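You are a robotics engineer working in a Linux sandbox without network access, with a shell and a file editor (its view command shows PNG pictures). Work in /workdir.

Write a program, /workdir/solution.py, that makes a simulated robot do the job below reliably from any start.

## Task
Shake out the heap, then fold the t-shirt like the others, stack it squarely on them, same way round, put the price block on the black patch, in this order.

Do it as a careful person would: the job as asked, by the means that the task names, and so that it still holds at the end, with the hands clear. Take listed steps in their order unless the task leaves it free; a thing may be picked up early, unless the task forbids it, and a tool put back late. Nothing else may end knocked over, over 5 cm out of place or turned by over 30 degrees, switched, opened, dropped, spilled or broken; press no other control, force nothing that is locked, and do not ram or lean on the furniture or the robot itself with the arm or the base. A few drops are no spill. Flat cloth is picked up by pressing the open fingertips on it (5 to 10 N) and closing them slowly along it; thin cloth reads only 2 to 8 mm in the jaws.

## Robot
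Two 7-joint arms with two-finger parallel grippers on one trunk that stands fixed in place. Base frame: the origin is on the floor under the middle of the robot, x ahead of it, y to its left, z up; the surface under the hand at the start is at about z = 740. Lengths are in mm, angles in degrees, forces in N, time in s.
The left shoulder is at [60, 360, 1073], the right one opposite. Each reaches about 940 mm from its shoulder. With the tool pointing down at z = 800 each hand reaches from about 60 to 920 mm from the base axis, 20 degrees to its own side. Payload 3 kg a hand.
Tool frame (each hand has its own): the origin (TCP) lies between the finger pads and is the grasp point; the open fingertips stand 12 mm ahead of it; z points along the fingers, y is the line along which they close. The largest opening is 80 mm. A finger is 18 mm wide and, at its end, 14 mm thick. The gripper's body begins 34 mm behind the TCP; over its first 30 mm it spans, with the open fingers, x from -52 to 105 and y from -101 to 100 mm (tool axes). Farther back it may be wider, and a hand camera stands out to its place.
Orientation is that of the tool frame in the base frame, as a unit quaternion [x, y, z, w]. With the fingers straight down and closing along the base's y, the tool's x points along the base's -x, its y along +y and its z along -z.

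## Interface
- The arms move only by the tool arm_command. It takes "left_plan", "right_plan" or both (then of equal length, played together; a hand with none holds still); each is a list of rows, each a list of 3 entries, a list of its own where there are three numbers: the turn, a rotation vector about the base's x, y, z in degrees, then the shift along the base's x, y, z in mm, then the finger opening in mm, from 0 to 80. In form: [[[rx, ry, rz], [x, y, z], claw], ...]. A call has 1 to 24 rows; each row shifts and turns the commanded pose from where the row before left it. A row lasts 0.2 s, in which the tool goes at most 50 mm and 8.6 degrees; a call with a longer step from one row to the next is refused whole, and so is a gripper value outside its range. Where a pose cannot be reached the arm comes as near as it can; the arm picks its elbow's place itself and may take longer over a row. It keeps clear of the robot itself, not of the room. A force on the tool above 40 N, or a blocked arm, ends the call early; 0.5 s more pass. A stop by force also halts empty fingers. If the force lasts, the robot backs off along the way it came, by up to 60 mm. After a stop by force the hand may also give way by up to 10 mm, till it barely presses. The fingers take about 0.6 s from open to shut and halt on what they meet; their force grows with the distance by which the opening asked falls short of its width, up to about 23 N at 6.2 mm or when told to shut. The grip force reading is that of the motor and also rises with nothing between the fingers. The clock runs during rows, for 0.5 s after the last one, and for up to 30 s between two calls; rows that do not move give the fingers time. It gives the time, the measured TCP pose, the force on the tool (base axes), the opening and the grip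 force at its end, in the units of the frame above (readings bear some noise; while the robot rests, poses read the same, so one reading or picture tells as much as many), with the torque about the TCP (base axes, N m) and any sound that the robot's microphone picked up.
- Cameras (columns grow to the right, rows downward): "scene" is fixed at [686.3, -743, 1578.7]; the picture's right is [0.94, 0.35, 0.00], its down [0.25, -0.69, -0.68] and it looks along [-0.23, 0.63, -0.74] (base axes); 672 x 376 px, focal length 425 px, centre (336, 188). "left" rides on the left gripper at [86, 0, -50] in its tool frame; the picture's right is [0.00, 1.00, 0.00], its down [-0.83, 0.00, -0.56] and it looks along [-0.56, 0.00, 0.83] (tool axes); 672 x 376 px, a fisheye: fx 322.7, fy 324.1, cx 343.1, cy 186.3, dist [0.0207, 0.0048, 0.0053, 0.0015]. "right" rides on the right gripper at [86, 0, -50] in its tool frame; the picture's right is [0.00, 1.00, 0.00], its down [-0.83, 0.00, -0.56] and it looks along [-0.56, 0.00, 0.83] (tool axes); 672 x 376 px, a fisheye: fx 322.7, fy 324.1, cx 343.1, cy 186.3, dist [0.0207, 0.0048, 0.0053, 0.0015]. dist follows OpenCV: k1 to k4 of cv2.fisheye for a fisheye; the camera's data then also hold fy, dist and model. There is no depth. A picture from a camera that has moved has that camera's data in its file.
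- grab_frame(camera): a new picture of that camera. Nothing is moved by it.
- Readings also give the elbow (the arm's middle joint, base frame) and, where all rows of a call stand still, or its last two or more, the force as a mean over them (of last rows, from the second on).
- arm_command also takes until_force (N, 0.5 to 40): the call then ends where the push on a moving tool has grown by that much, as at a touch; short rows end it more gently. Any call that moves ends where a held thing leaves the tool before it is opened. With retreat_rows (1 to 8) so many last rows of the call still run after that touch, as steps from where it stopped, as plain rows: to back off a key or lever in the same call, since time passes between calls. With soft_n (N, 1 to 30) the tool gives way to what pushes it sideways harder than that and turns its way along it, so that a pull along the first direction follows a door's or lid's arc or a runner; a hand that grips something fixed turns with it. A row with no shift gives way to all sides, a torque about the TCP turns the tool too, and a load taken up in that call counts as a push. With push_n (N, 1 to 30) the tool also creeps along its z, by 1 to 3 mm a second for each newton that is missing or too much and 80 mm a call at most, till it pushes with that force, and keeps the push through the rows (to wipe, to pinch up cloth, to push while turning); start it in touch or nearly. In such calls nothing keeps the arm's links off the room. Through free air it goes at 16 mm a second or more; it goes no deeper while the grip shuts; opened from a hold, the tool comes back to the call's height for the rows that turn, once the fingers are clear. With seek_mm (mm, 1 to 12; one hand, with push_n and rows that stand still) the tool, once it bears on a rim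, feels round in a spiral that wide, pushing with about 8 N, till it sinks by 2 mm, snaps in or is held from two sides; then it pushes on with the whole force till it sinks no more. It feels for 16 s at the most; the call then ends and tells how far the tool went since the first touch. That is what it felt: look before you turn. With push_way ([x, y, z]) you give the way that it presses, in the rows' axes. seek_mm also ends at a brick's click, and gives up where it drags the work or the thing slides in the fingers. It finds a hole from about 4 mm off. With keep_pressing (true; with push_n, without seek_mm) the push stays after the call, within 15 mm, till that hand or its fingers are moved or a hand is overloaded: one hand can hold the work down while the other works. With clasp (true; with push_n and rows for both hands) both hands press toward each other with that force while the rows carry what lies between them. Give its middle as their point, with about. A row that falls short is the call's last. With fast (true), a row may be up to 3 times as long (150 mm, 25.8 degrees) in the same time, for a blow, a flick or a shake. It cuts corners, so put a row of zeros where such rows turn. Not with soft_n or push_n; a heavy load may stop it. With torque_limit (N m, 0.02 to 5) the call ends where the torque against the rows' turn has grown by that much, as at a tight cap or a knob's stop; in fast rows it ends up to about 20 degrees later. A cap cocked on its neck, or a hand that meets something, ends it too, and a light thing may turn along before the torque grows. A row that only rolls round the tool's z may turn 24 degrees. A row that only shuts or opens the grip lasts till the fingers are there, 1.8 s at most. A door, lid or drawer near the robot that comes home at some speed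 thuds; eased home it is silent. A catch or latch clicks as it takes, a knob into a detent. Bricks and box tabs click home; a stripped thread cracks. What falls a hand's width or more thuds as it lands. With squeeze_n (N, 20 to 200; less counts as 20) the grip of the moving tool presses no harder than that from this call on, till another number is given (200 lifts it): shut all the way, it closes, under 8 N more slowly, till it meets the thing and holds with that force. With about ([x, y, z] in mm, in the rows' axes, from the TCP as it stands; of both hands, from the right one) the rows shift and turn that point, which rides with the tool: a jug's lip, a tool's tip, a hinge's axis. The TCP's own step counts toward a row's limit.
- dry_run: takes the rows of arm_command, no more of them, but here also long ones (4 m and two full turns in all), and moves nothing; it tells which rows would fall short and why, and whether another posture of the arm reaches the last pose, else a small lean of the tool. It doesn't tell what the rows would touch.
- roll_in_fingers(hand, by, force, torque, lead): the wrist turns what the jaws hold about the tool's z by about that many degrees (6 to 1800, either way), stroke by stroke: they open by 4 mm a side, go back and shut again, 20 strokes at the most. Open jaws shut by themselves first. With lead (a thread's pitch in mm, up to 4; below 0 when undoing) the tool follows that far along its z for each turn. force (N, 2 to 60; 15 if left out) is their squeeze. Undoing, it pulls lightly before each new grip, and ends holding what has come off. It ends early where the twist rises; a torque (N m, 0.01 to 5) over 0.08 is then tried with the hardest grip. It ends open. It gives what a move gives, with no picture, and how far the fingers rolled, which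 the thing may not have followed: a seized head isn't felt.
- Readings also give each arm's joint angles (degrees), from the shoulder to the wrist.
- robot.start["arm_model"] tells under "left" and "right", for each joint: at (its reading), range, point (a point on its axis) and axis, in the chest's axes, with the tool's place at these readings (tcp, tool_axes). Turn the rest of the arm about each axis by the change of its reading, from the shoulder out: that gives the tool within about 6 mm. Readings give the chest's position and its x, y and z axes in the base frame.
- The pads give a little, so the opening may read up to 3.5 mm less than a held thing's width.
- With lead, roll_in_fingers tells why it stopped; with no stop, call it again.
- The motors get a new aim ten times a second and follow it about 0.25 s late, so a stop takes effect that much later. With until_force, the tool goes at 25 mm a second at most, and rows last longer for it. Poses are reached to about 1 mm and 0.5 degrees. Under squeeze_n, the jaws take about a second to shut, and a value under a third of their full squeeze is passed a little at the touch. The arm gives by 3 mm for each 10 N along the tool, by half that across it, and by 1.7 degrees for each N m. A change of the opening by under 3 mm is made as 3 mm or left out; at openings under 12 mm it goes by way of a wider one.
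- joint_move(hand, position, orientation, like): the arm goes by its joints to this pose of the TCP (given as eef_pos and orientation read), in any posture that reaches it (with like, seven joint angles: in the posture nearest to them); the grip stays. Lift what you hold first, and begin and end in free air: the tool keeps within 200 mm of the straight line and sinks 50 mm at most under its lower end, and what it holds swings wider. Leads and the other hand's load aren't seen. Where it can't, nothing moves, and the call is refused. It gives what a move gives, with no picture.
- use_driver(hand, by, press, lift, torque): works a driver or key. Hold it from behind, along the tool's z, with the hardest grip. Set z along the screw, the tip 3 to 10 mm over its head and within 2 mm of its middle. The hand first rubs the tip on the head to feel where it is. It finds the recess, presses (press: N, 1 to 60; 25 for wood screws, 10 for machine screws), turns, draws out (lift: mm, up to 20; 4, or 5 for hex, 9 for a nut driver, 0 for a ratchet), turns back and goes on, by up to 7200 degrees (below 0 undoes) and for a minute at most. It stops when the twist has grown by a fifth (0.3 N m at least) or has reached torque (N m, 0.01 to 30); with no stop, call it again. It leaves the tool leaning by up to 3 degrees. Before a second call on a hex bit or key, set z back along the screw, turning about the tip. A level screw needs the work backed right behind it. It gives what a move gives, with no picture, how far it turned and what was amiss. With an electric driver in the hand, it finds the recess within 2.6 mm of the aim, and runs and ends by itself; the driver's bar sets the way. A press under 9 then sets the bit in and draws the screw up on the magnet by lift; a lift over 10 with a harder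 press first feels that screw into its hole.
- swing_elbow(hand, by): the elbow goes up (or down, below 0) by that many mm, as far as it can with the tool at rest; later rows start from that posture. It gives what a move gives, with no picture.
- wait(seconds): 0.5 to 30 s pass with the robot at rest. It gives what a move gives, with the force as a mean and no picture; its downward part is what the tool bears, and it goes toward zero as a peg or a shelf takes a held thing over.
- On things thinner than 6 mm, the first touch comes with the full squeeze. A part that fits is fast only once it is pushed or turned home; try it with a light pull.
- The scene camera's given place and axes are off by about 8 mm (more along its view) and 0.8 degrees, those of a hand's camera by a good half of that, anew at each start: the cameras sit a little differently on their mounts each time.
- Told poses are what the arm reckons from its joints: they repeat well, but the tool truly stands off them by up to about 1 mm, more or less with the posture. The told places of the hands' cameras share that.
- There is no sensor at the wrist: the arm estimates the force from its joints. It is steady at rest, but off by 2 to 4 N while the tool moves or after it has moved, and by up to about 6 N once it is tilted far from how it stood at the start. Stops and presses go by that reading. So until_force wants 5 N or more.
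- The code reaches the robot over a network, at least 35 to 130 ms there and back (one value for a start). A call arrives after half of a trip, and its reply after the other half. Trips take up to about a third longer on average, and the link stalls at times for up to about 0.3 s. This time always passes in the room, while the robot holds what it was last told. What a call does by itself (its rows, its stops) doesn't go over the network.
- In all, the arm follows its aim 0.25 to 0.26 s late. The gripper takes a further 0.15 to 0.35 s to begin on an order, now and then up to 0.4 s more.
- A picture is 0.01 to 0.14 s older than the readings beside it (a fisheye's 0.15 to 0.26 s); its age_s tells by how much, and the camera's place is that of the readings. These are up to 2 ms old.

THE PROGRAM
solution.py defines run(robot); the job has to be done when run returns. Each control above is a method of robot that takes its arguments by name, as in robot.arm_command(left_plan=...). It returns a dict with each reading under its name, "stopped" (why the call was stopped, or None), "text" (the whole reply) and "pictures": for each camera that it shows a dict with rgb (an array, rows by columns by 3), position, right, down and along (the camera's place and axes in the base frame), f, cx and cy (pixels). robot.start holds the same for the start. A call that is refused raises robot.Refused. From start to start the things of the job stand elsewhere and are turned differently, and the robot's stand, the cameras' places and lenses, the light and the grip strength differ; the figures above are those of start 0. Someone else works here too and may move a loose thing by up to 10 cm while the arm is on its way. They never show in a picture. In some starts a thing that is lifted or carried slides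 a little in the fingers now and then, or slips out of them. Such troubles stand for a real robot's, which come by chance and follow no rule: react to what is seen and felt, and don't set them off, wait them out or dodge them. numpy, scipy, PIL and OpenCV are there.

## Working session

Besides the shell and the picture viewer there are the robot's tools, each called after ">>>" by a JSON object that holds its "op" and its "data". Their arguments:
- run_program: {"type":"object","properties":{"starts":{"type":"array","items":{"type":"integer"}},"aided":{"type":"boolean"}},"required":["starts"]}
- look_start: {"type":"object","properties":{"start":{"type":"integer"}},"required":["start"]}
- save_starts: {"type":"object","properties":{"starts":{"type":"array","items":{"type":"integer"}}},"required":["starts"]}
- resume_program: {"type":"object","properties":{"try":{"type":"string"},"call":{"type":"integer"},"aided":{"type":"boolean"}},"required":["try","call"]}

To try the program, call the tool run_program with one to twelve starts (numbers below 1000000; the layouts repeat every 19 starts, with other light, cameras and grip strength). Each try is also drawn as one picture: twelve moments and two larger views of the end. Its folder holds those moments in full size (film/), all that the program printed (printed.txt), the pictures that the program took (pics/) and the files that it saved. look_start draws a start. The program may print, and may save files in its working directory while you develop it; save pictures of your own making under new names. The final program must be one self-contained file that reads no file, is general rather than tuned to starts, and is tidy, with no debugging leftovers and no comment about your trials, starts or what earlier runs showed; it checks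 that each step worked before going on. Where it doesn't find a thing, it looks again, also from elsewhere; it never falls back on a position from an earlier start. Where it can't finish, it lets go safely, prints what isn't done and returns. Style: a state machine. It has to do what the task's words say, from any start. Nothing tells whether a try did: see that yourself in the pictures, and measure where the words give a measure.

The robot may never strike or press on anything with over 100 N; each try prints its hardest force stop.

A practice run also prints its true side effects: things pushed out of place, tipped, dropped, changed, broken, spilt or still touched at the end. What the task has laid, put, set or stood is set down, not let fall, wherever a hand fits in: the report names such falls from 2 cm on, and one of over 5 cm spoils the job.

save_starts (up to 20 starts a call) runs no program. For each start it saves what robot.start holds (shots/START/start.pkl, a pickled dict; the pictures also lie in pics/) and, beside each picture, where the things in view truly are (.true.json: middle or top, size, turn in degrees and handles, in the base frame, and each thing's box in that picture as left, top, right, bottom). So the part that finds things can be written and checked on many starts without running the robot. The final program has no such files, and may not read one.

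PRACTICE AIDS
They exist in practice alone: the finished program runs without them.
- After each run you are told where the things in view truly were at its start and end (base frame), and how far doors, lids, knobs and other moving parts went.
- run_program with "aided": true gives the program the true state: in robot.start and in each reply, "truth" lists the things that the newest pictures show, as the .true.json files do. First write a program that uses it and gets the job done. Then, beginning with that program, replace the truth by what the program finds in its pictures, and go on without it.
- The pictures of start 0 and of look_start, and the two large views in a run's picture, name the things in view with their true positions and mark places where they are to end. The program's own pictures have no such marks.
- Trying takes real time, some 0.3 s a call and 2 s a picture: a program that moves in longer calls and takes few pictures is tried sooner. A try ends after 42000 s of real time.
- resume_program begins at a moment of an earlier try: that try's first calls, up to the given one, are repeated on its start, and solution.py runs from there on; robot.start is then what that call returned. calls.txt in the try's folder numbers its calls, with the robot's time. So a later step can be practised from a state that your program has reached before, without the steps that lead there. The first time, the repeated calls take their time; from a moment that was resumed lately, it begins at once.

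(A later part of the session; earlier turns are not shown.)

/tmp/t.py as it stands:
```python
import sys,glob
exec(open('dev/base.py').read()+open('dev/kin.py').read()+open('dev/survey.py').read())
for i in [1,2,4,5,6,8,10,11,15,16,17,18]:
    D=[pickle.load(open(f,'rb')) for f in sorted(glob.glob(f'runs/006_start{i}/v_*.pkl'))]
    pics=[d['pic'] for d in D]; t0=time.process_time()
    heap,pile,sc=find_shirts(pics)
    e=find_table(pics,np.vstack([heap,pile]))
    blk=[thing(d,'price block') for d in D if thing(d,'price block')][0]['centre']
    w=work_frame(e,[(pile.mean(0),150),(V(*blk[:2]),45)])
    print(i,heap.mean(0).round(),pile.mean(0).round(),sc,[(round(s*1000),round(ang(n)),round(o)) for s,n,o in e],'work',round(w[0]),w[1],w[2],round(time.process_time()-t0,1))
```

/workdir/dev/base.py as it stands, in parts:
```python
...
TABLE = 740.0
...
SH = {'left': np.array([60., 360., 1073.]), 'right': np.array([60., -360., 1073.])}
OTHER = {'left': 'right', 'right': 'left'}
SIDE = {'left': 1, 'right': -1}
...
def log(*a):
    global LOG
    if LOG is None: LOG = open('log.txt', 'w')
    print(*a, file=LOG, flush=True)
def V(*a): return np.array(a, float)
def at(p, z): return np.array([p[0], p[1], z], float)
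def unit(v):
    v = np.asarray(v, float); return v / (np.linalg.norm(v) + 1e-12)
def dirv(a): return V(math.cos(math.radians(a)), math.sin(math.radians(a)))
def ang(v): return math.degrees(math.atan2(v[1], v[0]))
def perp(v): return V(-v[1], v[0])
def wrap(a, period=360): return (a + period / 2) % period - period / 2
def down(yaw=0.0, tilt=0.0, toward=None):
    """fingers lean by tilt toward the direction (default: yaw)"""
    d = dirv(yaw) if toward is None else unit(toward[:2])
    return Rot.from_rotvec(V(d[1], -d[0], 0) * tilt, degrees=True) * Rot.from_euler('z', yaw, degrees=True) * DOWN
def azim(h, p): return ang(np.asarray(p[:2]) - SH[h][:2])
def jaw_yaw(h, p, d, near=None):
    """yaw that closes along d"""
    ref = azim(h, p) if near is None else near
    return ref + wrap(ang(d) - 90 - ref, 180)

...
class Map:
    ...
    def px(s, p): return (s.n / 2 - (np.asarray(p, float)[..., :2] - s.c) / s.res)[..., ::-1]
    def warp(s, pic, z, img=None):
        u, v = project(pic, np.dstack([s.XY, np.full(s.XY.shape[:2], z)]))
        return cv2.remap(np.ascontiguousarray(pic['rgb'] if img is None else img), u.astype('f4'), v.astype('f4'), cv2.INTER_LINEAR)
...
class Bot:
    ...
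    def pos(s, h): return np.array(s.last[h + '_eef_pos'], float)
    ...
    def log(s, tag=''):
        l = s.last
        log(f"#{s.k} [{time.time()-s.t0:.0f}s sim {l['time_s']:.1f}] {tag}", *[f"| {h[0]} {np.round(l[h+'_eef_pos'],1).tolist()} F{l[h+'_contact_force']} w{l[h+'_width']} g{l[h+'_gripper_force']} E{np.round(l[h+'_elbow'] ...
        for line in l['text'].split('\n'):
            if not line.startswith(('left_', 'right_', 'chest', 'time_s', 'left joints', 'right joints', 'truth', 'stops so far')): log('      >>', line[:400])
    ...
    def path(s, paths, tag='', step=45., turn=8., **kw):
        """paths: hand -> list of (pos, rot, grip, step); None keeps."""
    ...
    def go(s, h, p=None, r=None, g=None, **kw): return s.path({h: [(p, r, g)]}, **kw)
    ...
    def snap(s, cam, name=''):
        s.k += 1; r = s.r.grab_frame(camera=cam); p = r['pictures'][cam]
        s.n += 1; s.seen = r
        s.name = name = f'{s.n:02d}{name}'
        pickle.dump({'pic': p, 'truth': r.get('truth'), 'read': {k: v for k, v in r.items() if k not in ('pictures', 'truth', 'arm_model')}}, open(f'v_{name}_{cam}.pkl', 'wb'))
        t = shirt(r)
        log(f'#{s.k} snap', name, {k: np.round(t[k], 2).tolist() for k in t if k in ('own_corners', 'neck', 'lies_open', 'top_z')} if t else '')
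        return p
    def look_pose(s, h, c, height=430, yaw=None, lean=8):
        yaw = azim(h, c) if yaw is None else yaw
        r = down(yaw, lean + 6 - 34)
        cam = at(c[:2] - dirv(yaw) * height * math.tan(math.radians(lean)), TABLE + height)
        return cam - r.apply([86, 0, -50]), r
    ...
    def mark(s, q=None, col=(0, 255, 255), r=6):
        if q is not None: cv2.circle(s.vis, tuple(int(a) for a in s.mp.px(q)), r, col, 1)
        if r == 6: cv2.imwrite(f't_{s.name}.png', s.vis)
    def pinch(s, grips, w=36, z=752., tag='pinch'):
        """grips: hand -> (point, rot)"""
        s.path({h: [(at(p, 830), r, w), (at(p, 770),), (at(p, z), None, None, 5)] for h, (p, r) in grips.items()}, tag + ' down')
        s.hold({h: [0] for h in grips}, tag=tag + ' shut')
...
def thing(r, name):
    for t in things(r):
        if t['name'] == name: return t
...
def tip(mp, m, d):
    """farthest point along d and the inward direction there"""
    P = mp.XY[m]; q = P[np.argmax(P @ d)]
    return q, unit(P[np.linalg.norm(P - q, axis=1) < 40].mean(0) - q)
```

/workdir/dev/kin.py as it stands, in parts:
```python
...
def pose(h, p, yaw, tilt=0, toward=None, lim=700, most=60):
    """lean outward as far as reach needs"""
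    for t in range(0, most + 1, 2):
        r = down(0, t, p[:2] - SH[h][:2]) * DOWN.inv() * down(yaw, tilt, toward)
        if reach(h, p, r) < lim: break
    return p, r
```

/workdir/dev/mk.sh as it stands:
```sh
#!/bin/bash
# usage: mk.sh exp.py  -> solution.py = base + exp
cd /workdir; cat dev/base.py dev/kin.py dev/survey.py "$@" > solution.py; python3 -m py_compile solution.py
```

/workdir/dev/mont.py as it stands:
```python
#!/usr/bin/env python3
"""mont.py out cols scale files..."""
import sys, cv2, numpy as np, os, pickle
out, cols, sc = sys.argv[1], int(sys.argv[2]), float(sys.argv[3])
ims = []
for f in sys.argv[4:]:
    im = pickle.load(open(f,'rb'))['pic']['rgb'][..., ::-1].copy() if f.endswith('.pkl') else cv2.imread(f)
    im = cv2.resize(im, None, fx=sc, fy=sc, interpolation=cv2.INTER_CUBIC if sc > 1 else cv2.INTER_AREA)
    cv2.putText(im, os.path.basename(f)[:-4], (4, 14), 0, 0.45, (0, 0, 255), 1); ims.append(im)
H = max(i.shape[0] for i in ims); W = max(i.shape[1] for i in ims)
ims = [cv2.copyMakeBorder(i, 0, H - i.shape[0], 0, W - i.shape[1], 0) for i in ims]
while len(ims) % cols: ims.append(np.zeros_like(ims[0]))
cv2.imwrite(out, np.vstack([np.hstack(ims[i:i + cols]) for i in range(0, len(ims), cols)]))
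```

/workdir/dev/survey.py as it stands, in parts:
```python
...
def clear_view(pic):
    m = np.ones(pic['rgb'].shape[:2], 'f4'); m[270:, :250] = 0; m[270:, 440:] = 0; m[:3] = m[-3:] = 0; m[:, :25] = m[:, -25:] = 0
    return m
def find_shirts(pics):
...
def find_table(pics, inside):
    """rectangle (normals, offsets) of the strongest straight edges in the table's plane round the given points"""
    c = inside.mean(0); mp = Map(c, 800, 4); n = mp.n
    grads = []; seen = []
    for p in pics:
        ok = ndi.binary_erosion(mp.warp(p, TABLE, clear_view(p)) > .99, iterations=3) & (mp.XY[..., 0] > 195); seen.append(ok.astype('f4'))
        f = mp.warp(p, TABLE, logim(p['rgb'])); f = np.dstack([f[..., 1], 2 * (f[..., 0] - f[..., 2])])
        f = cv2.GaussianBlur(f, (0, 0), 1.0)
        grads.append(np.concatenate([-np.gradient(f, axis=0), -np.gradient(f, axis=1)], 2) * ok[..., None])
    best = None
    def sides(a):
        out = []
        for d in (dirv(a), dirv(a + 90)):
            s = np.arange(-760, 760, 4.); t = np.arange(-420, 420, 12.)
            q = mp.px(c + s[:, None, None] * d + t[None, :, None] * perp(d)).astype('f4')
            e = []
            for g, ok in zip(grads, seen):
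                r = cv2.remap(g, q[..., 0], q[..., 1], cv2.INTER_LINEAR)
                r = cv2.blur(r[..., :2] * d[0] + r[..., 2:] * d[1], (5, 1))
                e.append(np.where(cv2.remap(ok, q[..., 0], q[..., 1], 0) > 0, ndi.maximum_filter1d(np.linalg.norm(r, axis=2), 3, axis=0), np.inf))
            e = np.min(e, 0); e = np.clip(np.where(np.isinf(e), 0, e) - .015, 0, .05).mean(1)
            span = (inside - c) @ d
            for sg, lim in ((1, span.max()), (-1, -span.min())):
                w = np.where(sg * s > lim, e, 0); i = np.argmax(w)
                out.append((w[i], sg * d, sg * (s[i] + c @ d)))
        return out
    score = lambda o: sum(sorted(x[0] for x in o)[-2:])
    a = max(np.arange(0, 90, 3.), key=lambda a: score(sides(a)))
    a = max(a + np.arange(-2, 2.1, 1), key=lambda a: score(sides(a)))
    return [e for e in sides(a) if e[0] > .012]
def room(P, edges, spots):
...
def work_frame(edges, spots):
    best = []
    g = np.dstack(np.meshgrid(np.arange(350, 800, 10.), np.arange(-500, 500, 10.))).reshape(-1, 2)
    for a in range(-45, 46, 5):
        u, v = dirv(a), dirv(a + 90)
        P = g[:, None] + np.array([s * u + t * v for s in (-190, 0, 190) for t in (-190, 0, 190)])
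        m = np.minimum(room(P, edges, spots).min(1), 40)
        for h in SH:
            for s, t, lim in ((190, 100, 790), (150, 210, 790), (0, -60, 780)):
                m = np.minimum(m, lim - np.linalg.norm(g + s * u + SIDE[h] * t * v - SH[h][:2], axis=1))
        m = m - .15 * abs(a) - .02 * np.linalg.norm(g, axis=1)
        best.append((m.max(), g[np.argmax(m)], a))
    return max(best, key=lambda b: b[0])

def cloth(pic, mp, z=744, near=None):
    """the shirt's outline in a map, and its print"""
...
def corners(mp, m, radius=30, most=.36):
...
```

View /tmp/m.png

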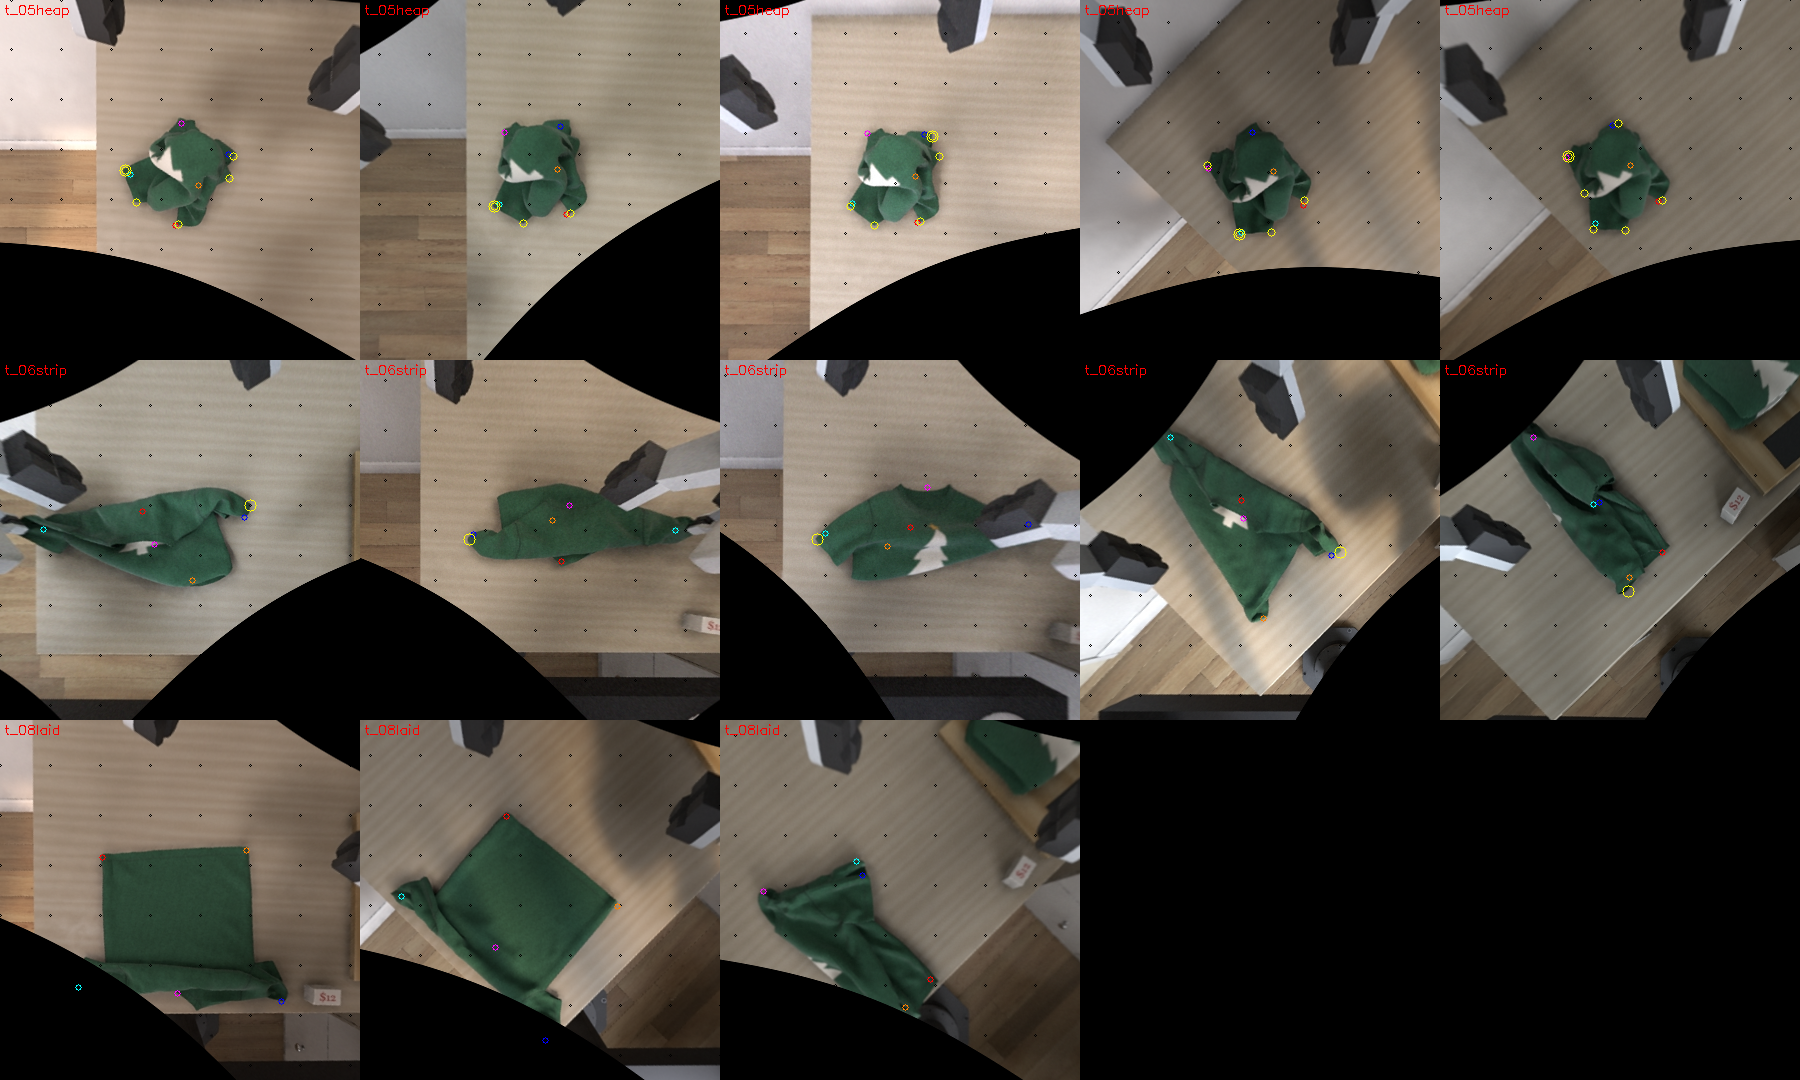

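View /tmp/m2.png

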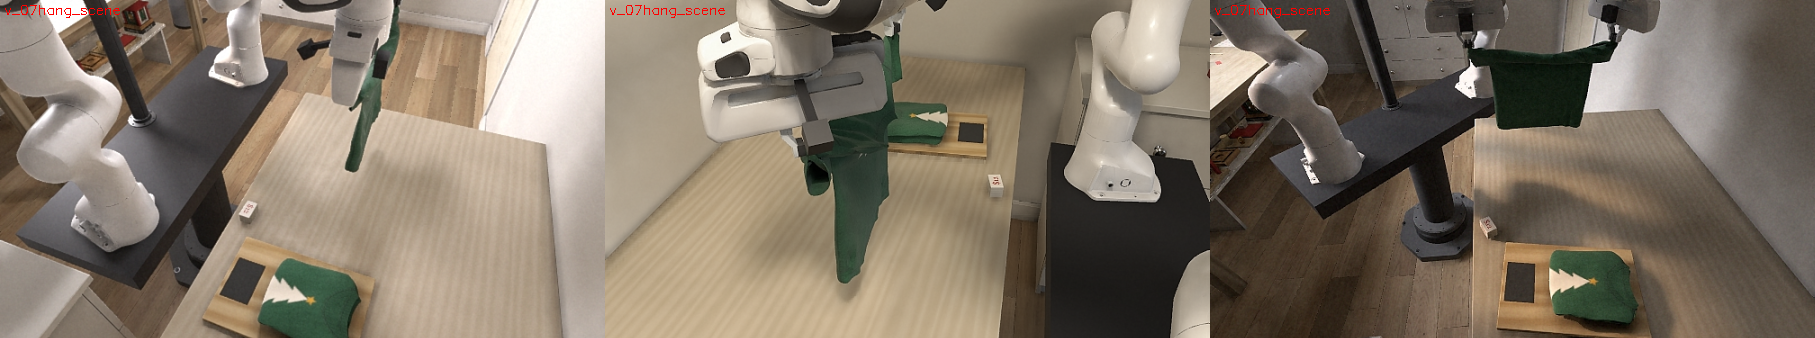

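```bash
cd /workdir
cat > dev/unfold.py <<'EOF'

def survey(b):
    b.path({h: [(V(440, 250 * SIDE[h], 1200), down(0))] for h in SH}); pics = [b.snap(h, 'far') for h in SH]; blk = thing(b.seen, 'price block')
    b.path({h: [(V(400, 250 * SIDE[h], 1200), down(0, -25))] for h in SH}); pics += [b.snap(h, 'near') for h in SH]
    blk = blk or thing(b.seen, 'price block')
    heap, pile, _ = find_shirts(pics); edges = find_table(pics, np.vstack([heap, pile]))
    _, C, a = work_frame(edges, [(pile.mean(0), 150), (V(*blk['centre'][:2]), 45)])
    log('frame', C, a, heap.mean(0), pile.mean(0))
    b.C, b.a, b.pile, b.pics = C, a, pile.mean(0), pics
    return heap.mean(0)
def park(b, h):
    a = min(0, azim('right', b.pile)) if h == 'right' else 10
    return at(SH[h][:2] + dirv(a) * 390, 1020), down(a)
def nearer(p): return min(SH, key=lambda h: np.linalg.norm(p[:2] - SH[h][:2]))
def seq(*w): return {h: [x[h] for x in w] for h in w[0]}
def view(b, c, name, height=500, z=744, h=None):
    h = h or nearer(c); o = OTHER[h]
    up = {k: (at(b.pos(k), max(b.pos(k)[2], 870)),) for k in SH}
    lp, lr = b.look_pose(h, c, height, lean=6)
    b.path(seq(up, {h: (at(lp * .5 + b.pos(h) * .5, max(b.pos(h)[2], lp[2] - 120)), down(azim(h, c)), 80), o: park(b, o)}, {h: (lp, lr), o: park(b, o)}), 'view')
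    return b.top(h, c, name, z=z, avoid=b.pile)
def cover(mp, m, P):
    q = np.round(mp.px(P)).astype(int).clip(0, mp.n - 1); return m[q[..., 1], q[..., 0]]
def patch(o, e1, e2, r1, r2):
    return (o + np.arange(*r1, 4.)[:, None, None] * e1 + np.arange(*r2, 4.)[None, :, None] * e2).reshape(-1, 2)
def find_hem(mp, m):
    cs = corners(mp, m, most=.4); best = (0, None)
    for p, _, _ in cs:
        for q, _, _ in cs:
            w = np.linalg.norm(q - p)
            if not 255 < w < 315: continue
            e = (q - p) / w; n = perp(e)
            s = cover(mp, m, patch(p, e, n, (10, w - 10), (10, 150))).mean()
            for r1, r2 in (((0, w), (-40, -12)), ((-40, -14), (0, 120)), ((w + 14, w + 40), (0, 120))): s *= 1 - cover(mp, m, patch(p, e, n, r1, r2)).mean()
            if s > best[0]: best = (s, (p, q, n))
    return best
def cuff_score(mp, m, k, cs):
    for j in cs:
        w = np.linalg.norm(j[0] - k[0])
        if 58 < w < 95:
            e = (j[0] - k[0]) / w; n = perp(e) * np.sign(perp(e) @ k[1])
            if cover(mp, m, patch(k[0], e, n, (8, w - 8), (8, 30))).mean() > .95 and cover(mp, m, patch(k[0], e, n, (0, w), (-25, -10))).mean() < .05: return 1
    return 0
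def two_hand_lay(b, length, way=-1, end=None, shake=True):
    C, a = b.C, b.a; u, v = dirv(a), dirv(a + 90)
    L = np.linalg.norm((b.pos('left') - b.pos('right'))) / 2; log('half span', L)
    turn = wrap(a + 90 - ang(b.pos('left') - b.pos('right')))
    yaw = {h: float(np.clip(b.yaw(h) + turn, *sorted((a + 45 * SIDE[h], a - 90 * SIDE[h])))) for h in SH}
    def both(x, z, st=None): return {h: (*pose(h, at(C + u * x + v * SIDE[h] * L, z), yaw[h]), None, st) for h in SH}
    top = TABLE + length + 12; s0 = -way * (length / 2 + 25); s1 = way * length / 2 if end is None else end
    b.path(seq({h: (at(b.pos(h), 900),) for h in SH}, both(0, top + 50)), 'up')
    hi, lo = both(0, top + 120), both(0, top + 40)
    if shake: b.path(seq(hi, hi, lo, lo, hi, hi, lo), 'shake', step=140, fast=True)
    b.path(seq(both(s0 - way * 10, top + 10), both(s0 + way * 40, top - 80), both(s1 - way * 70, 800), both(s1, 768)), 'lay')
    b.path(seq({h: (both(s1 + way * 10, 775)[h][0], None, 40) for h in SH}, {h: (None,) for h in SH}, {h: (both(s1 + way * 15, 800)[h][0],) for h in SH}), 'release')
def spread(b, q, d):
    C, a = b.C, b.a; u, v = dirv(a), dirv(a + 90)
    h = nearer(C); o = OTHER[h]; sd = SIDE[h]; p = q + d * 8
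    b.pinch({h: pose(h, at(p, 752), jaw_yaw(h, p, d))})
    T = C - v * sd * 130 + u * 20; yaw = a - 50 * sd
    b.path({h: [(at(p * .8 + T * .2, 980),), pose(h, at(T + v * sd * 30, 1230), yaw), pose(h, at(T - v * sd * 20, 1190), yaw), pose(h, at(T + v * sd * 60, 1080), yaw), pose(h, at(T + v * sd * 340, 830), yaw), pose(h, at(T + v * sd * 400, 790), yaw)]}, 'strip')
    b.go(o, *b.look_pose(o, T + v * sd * 30, 350, lean=15), 80)
    mp, m, _ = b.top(o, C, 'strip', avoid=b.pile)
    q, d = tip(mp, m, -v * sd); b.mark(q); p = q + d * 8
    b.pinch({o: pose(o, at(p, 752), jaw_yaw(o, p, d, a + 45 * sd))})
    two_hand_lay(b, 300, end=-130)
def unfold(b):
    heap = survey(b); C, a = b.C, b.a; u, v = dirv(a), dirv(a + 90)
    h = nearer(C)
    b.path({h: [b.look_pose(h, heap, 380, lean=14)], OTHER[h]: [park(b, OTHER[h])]})
    mp, m, _ = b.top(h, heap, 'heap', avoid=b.pile)
    for p in b.pics:
        seen = mp.warp(p, 744, clear_view(p)) > .99
        if seen[m].mean() > .9: m &= ndi.binary_dilation(cloth(p, mp, near=np.linalg.norm(mp.XY - heap, axis=2) < 220)[0], iterations=4) | ~seen
    c = mp.XY[m].mean(0); cs = corners(mp, m)
    for k in cs: b.mark(k[0], r=4 + 4 * cuff_score(mp, m, k, cs))
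    q, d, _ = max([k for k in cs if np.linalg.norm(k[0] - SH[h][:2]) < 790], key=lambda k: np.linalg.norm(k[0] - c) - 200 * k[2] + 50 * cuff_score(mp, m, k, cs)); b.mark(q)
    for _ in range(3):
        spread(b, q, d)
        mp, m, w = view(b, C, 'laid')
        s, hem = find_hem(mp, m); log('hem', s, hem)
        if s > .8: break
        q, d = tip(mp, m, u)
    p, q, n = hem; e = unit(q - p); b.mark(p); b.mark(q)
    up = cover(mp, w, patch((p + q) / 2, e, n, (-70, 70), (80, 230))).mean(); log('print', up)
    g = {p @ v > q @ v and 'left' or 'right': (p, unit(n + e)), p @ v > q @ v and 'right' or 'left': (q, unit(n - e))}
    b.pinch({h: pose(h, at(k + d * 10, 752), jaw_yaw(h, k, d, a - 30 * SIDE[h])) for h, (k, d) in g.items()})
    way = np.sign(-n @ u) * (-1 if up > .04 else 1)
    two_hand_lay(b, 370, way)
    return view(b, C, 'flat')
EOF
python3 - <<'EOF'
s=open('/workdir/dev/survey.py').read()
s=s.replace("        m = m - .15","            m = np.minimum(m, np.linalg.norm(g - 170 * u + SIDE[h] * 180 * v - SH[h][:2], axis=1) - 300)\n        m = m - .15")
s=s.replace("e[0] > .012]","e[0] > .024]")
open('/workdir/dev/survey.py','w').write(s)
s=open('/workdir/dev/base.py').read()
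s=s.replace("lean + 6 - 34","lean + 3 - 34")
open('/workdir/dev/base.py','w').write(s)
EOF
cat > dev/e7.py <<'EOF'
def main(b): unfold(b)
EOF
cat > dev/runner.py <<'EOF'

def run(robot):
    import traceback
    try: main(Bot(robot))
    except Exception as e: log(traceback.format_exc()); print('FAIL', str(e)[:150])
EOF
sed -i 's#dev/survey.py "$@"#dev/survey.py dev/unfold.py dev/runner.py "$@"#' dev/mk.sh; dev/mk.sh dev/e7.py; python3 /tmp/t.py | sed 's/.*work//' | tr '\n' ';'
```

```text
 16 [530. 140.] -45 0.8; 29 [530. -10.] 0 0.7; 20 [510. 150.] -45 0.8; 16 [530. 140.] -45 0.8; 29 [540.  30.] 0 0.7; 14 [510. 160.] -45 0.7; -5 [550. 150.] -45 0.7; 29 [530.  20.] 0 0.6; 19 [530. 130.] -45 0.6; 12 [ 520. -170.] 10 0.7; 17 [500. 160.] -45 0.7; -34 [570. 170.] -45 0.7;
```

>>> {"op": "run_program", "data": {"starts": [0,2,6,16,5,8,18], "aided": true}}

```text
start 0: the program ran to its end; ended at 61 s after 30 calls; force stops 0; side effects: none; picture: runs/008_start0/film.png
truly, at the start (base frame, mm): green t-shirt middle [748.0, 158.0, 775.0], its own corners (two of the hem, then the upper outer ends) [[649.0, 172.0, 742.0], [728.0, 127.0, 741.0], [791.0, 66.0, 741.0], [750.0, 262.0, 741.0]], the middle of its top edge [853.0, 161.0, 748.0], 23% lying open; price block middle [343.0, -235.0, 755.0], turned -92.0 degrees; black patch top [413.0, -412.0, 754.0], turned -90.0 degrees; folded green t-shirt middle [578.0, -417.0, 782.0], turned -89.0 degrees; pine display board middle [533.0, -413.0, 747.0], turned -90.0 degrees; folded green t-shirt middle [584.0, -411.0, 762.0], turned -92.0 degrees
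truly, at the end (base frame, mm): green t-shirt middle [548.0, 39.0, 745.0], its own corners (two of the hem, then the upper outer ends) [[744.0, 185.0, 744.0], [744.0, -90.0, 749.0], [443.0, -151.0, 747.0], [475.0, 227.0, 741.0]], the middle of its top edge [373.0, 34.0, 742.0], 95% lying open; price block middle [343.0, -235.0, 755.0], turned -92.0 degrees; black patch top [413.0, -412.0, 754.0], turned -90.0 degrees; folded green t-shirt middle [578.0, -417.0, 782.0], turned -89.0 degrees; pine display board middle [533.0, -413.0, 747.0], turned -90.0 degrees; folded green t-shirt middle [584.0, -411.0, 762.0], turned -92.0 degrees

start 2: the program ran to its end; ended at 63 s after 30 calls; force stops 0; side effects: none; picture: runs/008_start2/film.png
truly, at the start (base frame, mm): green t-shirt middle [664.0, 80.0, 775.0], its own corners (two of the hem, then the upper outer ends) [[580.0, 27.0, 742.0], [669.0, 44.0, 741.0], [756.0, 38.0, 741.0], [599.0, 161.0, 741.0]], the middle of its top edge [743.0, 150.0, 748.0], 23% lying open; price block middle [315.0, -329.0, 755.0], turned -98.0 degrees; black patch top [337.0, -526.0, 754.0], turned -98.0 degrees; folded green t-shirt middle [499.0, -553.0, 782.0], turned -97.0 degrees; pine display board middle [455.0, -543.0, 747.0], turned -98.0 degrees; folded green t-shirt middle [504.0, -549.0, 762.0], turned -99.0 degrees
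truly, at the end (base frame, mm): green t-shirt middle [502.0, 18.0, 744.0], its own corners (two of the hem, then the upper outer ends) [[326.0, -137.0, 752.0], [289.0, 123.0, 750.0], [575.0, 228.0, 741.0], [623.0, -181.0, 754.0]], the middle of its top edge [679.0, 48.0, 742.0], 97% lying open; price block middle [315.0, -329.0, 755.0], turned -98.0 degrees; black patch top [337.0, -526.0, 754.0], turned -98.0 degrees

start 6: the program ran to its end; ended at 5 s after 6 calls; force stops 0; side effects: none; picture: runs/008_start6/film.png
truly, at the start (base frame, mm): green t-shirt middle [795.0, 183.0, 775.0], its own corners (two of the hem, then the upper outer ends) [[695.0, 177.0, 742.0], [782.0, 149.0, 741.0], [856.0, 102.0, 741.0], [776.0, 285.0, 741.0]], the middle of its top edge [897.0, 207.0, 748.0], 22% lying open; price block middle [303.0, -232.0, 755.0], turned -89.0 degrees; black patch top [341.0, -415.0, 754.0], turned -96.0 degrees; folded green t-shirt middle [505.0, -435.0, 782.0], turned -95.0 degrees; folded green t-shirt middle [511.0, -431.0, 762.0], turned -97.0 degrees; pine display board middle [461.0, -427.0, 747.0], turned -96.0 degrees
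truly, at the end (base frame, mm): green t-shirt middle [795.0, 183.0, 775.0], its own corners (two of the hem, then the upper outer ends) [[695.0, 177.0, 742.0], [782.0, 149.0, 741.0], [856.0, 102.0, 741.0], [776.0, 285.0, 741.0]], the middle of its top edge [897.0, 207.0, 748.0], 22% lying open; price block middle [303.0, -232.0, 755.0], turned -89.0 degrees; black patch top [341.0, -415.0, 754.0], turned -96.0 degrees
FAIL : left cannot reach row 8 [ 767.  179. 1047.] e=19 q=[ 14.  69.   1.   9.  -1. 117.   0.]

start 16: the program ran to its end; ended at 65 s after 30 calls; force stops 0; side effects: none; picture: runs/008_start16/film.png
truly, at the start (base frame, mm): green t-shirt middle [713.0, -103.0, 775.0], its own corners (two of the hem, then the upper outer ends) [[622.0, -144.0, 742.0], [713.0, -139.0, 741.0], [798.0, -157.0, 741.0], [659.0, -14.0, 741.0]], the middle of its top edge [800.0, -44.0, 748.0], 23% lying open; price block middle [294.0, -484.0, 755.0], turned -96.0 degrees; black patch top [345.0, -668.0, 754.0], turned -90.0 degrees; desk lamp middle [-40.0, -981.0, 1088.0], turned -180.0 degrees; top left craft chest drawer middle [-131.0, -959.0, 693.0], slid to 0.0 (shut 0.0, open 343.0)
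truly, at the end (base frame, mm): green t-shirt middle [527.0, -154.0, 744.0], its own corners (two of the hem, then the upper outer ends) [[748.0, -259.0, 743.0], [696.0, 11.0, 750.0], [397.0, 35.0, 745.0], [482.0, -333.0, 741.0]], the middle of its top edge [349.0, -181.0, 742.0], 96% lying open; price block middle [294.0, -484.0, 755.0], turned -96.0 degrees; black patch top [345.0, -668.0, 754.0], turned -90.0 degrees
truly, parts that move: top left craft chest drawer slides from 0 (shut) to 343 (open) mm: 0 at the start, 0 to 0 on the way, 0 at the end

start 5: the program ran to its end; ended at 136 s after 54 calls; force stops 0; side effects: tee is still touched; picture: runs/008_start5/film.png
truly, at the start (base frame, mm): green t-shirt middle [683.0, 422.0, 775.0], its own corners (two of the hem, then the upper outer ends) [[608.0, 356.0, 742.0], [693.0, 387.0, 741.0], [781.0, 395.0, 741.0], [605.0, 491.0, 741.0]], the middle of its top edge [749.0, 503.0, 748.0], 22% lying open; price block middle [653.0, -217.0, 755.0], turned -40.0 degrees; black patch top [831.0, -316.0, 754.0], turned -41.0 degrees
truly, at the end (base frame, mm): green t-shirt middle [514.0, 141.0, 972.0], its own corners (two of the hem, then the upper outer ends) [[619.0, 230.0, 1154.0], [447.0, 48.0, 1158.0], [410.0, 28.0, 864.0], [657.0, 240.0, 848.0]], the middle of its top edge [503.0, 136.0, 798.0], 17% lying open; price block middle [653.0, -217.0, 755.0], turned -40.0 degrees; black patch top [831.0, -316.0, 754.0], turned -41.0 degrees
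FAIL lay: right cannot reach row 2 [ 348.  145. 1144.] e=32 q=[162. -36. -86. 101. -36.  83.  85.]

start 8: the program ran to its end; ended at 37 s after 18 calls; force stops 0; side effects: tee is still touched; picture: runs/008_start8/film.png
truly, at the start (base frame, mm): green t-shirt middle [678.0, 419.0, 775.0], its own corners (two of the hem, then the upper outer ends) [[634.0, 330.0, 742.0], [701.0, 391.0, 741.0], [779.0, 432.0, 741.0], [580.0, 454.0, 741.0]], the middle of its top edge [708.0, 520.0, 748.0], 23% lying open; price block middle [631.0, -215.0, 755.0], turned -20.0 degrees; black patch top [800.0, -281.0, 754.0], turned -54.0 degrees; pine display board middle [897.0, -211.0, 747.0], turned -54.0 degrees; folded green t-shirt middle [936.0, -188.0, 782.0], turned -53.0 degrees; folded green t-shirt middle [937.0, -182.0, 762.0], turned -56.0 degrees
truly, at the end (base frame, mm): green t-shirt middle [510.0, 164.0, 978.0], its own corners (two of the hem, then the upper outer ends) [[611.0, 262.0, 808.0], [415.0, 77.0, 798.0], [380.0, 10.0, 1095.0], [648.0, 300.0, 1078.0]], the middle of its top edge [481.0, 164.0, 1019.0], 23% lying open; price block middle [631.0, -215.0, 755.0], turned -20.0 degrees; black patch top [800.0, -281.0, 754.0], turned -54.0 degrees
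FAIL lay: right cannot reach row 13 [331.  65. 800.] e=7 q=[ 58.  23.  -0. 136.   0.  22. 117.]

start 18: the program ran to its end; ended at 32 s after 16 calls; force stops 0; side effects: tee is still touched; picture: runs/008_start18/film.png
truly, at the start (base frame, mm): green t-shirt middle [644.0, 549.0, 775.0], its own corners (two of the hem, then the upper outer ends) [[594.0, 463.0, 742.0], [665.0, 520.0, 741.0], [745.0, 555.0, 741.0], [549.0, 590.0, 741.0]], the middle of its top edge [681.0, 647.0, 748.0], 23% lying open; price block middle [629.0, -55.0, 755.0], turned -34.0 degrees; black patch top [764.0, -170.0, 754.0], turned -49.0 degrees; pine display board middle [854.0, -91.0, 747.0], turned -49.0 degrees; folded green t-shirt middle [891.0, -64.0, 782.0], turned -48.0 degrees; folded green t-shirt middle [891.0, -57.0, 762.0], turned -50.0 degrees
truly, at the end (base frame, mm): green t-shirt middle [607.0, 196.0, 754.0], its own corners (two of the hem, then the upper outer ends) [[628.0, 204.0, 747.0], [450.0, 160.0, 742.0], [530.0, 47.0, 756.0], [778.0, 337.0, 774.0]], the middle of its top edge [630.0, 167.0, 756.0], 44% lying open; price block middle [629.0, -55.0, 755.0], turned -34.0 degrees; black patch top [764.0, -170.0, 754.0], turned -49.0 degrees; pine display board middle [854.0, -91.0, 747.0], turned -49.0 degrees; folded green t-shirt middle [891.0, -57.0, 762.0], turned -50.0 degrees; folded green t-shirt middle [891.0, -64.0, 782.0], turned -48.0 degrees
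FAIL up: right cannot reach row 7 [ 453.   38. 1062.] e=9 q=[ 60.   3. -15. 117.   1.  61. 117.]
```

```bash
cd /workdir; grep -E ">>|half span|gap|^hem|^print|Error" runs/008_*/log.txt | cut -c10-150; dev/mont.py /tmp/m.png 7 0.78 runs/008_start*/t_05heap.png runs/008_start*/t_06strip.png runs/008_start*/t_07laid.png runs/008_start*/t_*flat.png
```

```text
start0/log.txt:half span 202.89944553891715
start0/log.txt:hem 1.0 (array([682., -80.]), array([662., 204.]), array([-0.99752952, -0.07024856]))
start0/log.txt:print 0.0
start0/log.txt:half span 133.9264070301298
start16/log.txt:half span 205.79058530457604
start16/log.txt:hem 1.0 (array([ 660., -314.]), array([622., -40.]), array([-0.99051962, -0.13737133]))
start16/log.txt:print 0.0
start16/log.txt:half span 131.4865582483624
start18/log.txt:half span 192.3230160433223
start18/log.txt:    if e > 6: raise RuntimeError(f'{tag}: {h} cannot reach row {i} {cur[h][0].round()} e={e:.0f} q={np.degrees(q[h]).round()}
start18/log.txt:RuntimeError: up: right cannot reach row 7 [ 453.   38. 1062.] e=9 q=[ 60.   3. -15. 117.   1.  61. 117.]
start2/log.txt:half span 187.84202804484414
start2/log.txt:hem 1.0 (array([ 674., -186.]), array([700.,  94.]), array([-0.99571646,  0.09245939]))
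start2/log.txt:print 0.04285714285714286
start2/log.txt:half span 132.01254675219323
start5/log.txt:half span 196.4669501468377
start5/log.txt:hem 0.5719853479853478 (array([270.,  92.]), array([508., -50.]), array([0.51237168, 0.8587638 ]))
start5/log.txt:half span 194.49658737366065
start5/log.txt:hem 0.7453712752706717 (array([280.,  92.]), array([562., -18.]), array([0.36340263, 0.93163219]))
start5/log.txt:half span 202.14686492745813
start5/log.txt:hem 1.0 (array([546., -42.]), array([740., 144.]), array([-0.69206697,  0.72183329]))
start5/log.txt:print 0.0
start5/log.txt:half span 125.59485459205723
start5/log.txt:    if e > 6: raise RuntimeError(f'{tag}: {h} cannot reach row {i} {cur[h][0].round()} e={e:.0f} q={np.degrees(q[h]).round()}'
start5/log.txt:RuntimeError: lay: right cannot reach row 2 [ 348.  145. 1144.] e=32 q=[162. -36. -86. 101. -36.  83.  85.]
start6/log.txt:    if e > 6: raise RuntimeError(f'{tag}: {h} cannot reach row {i} {cur[h][0].round()} e={e:.0f} q={np.degrees(q[h]).round()}'
start6/log.txt:RuntimeError: : left cannot reach row 8 [ 767.  179. 1047.] e=19 q=[ 14.  69.   1.   9.  -1. 117.   0.]
start8/log.txt:half span 193.64491989205396
start8/log.txt:    if e > 6: raise RuntimeError(f'{tag}: {h} cannot reach row {i} {cur[h][0].round()} e={e:.0f} q={np.degrees(q[h]).round()}'
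start8/log.txt:RuntimeError: lay: right cannot reach row 13 [331.  65. 800.] e=7 q=[ 58.  23.  -0. 136.   0.  22. 117.]
```

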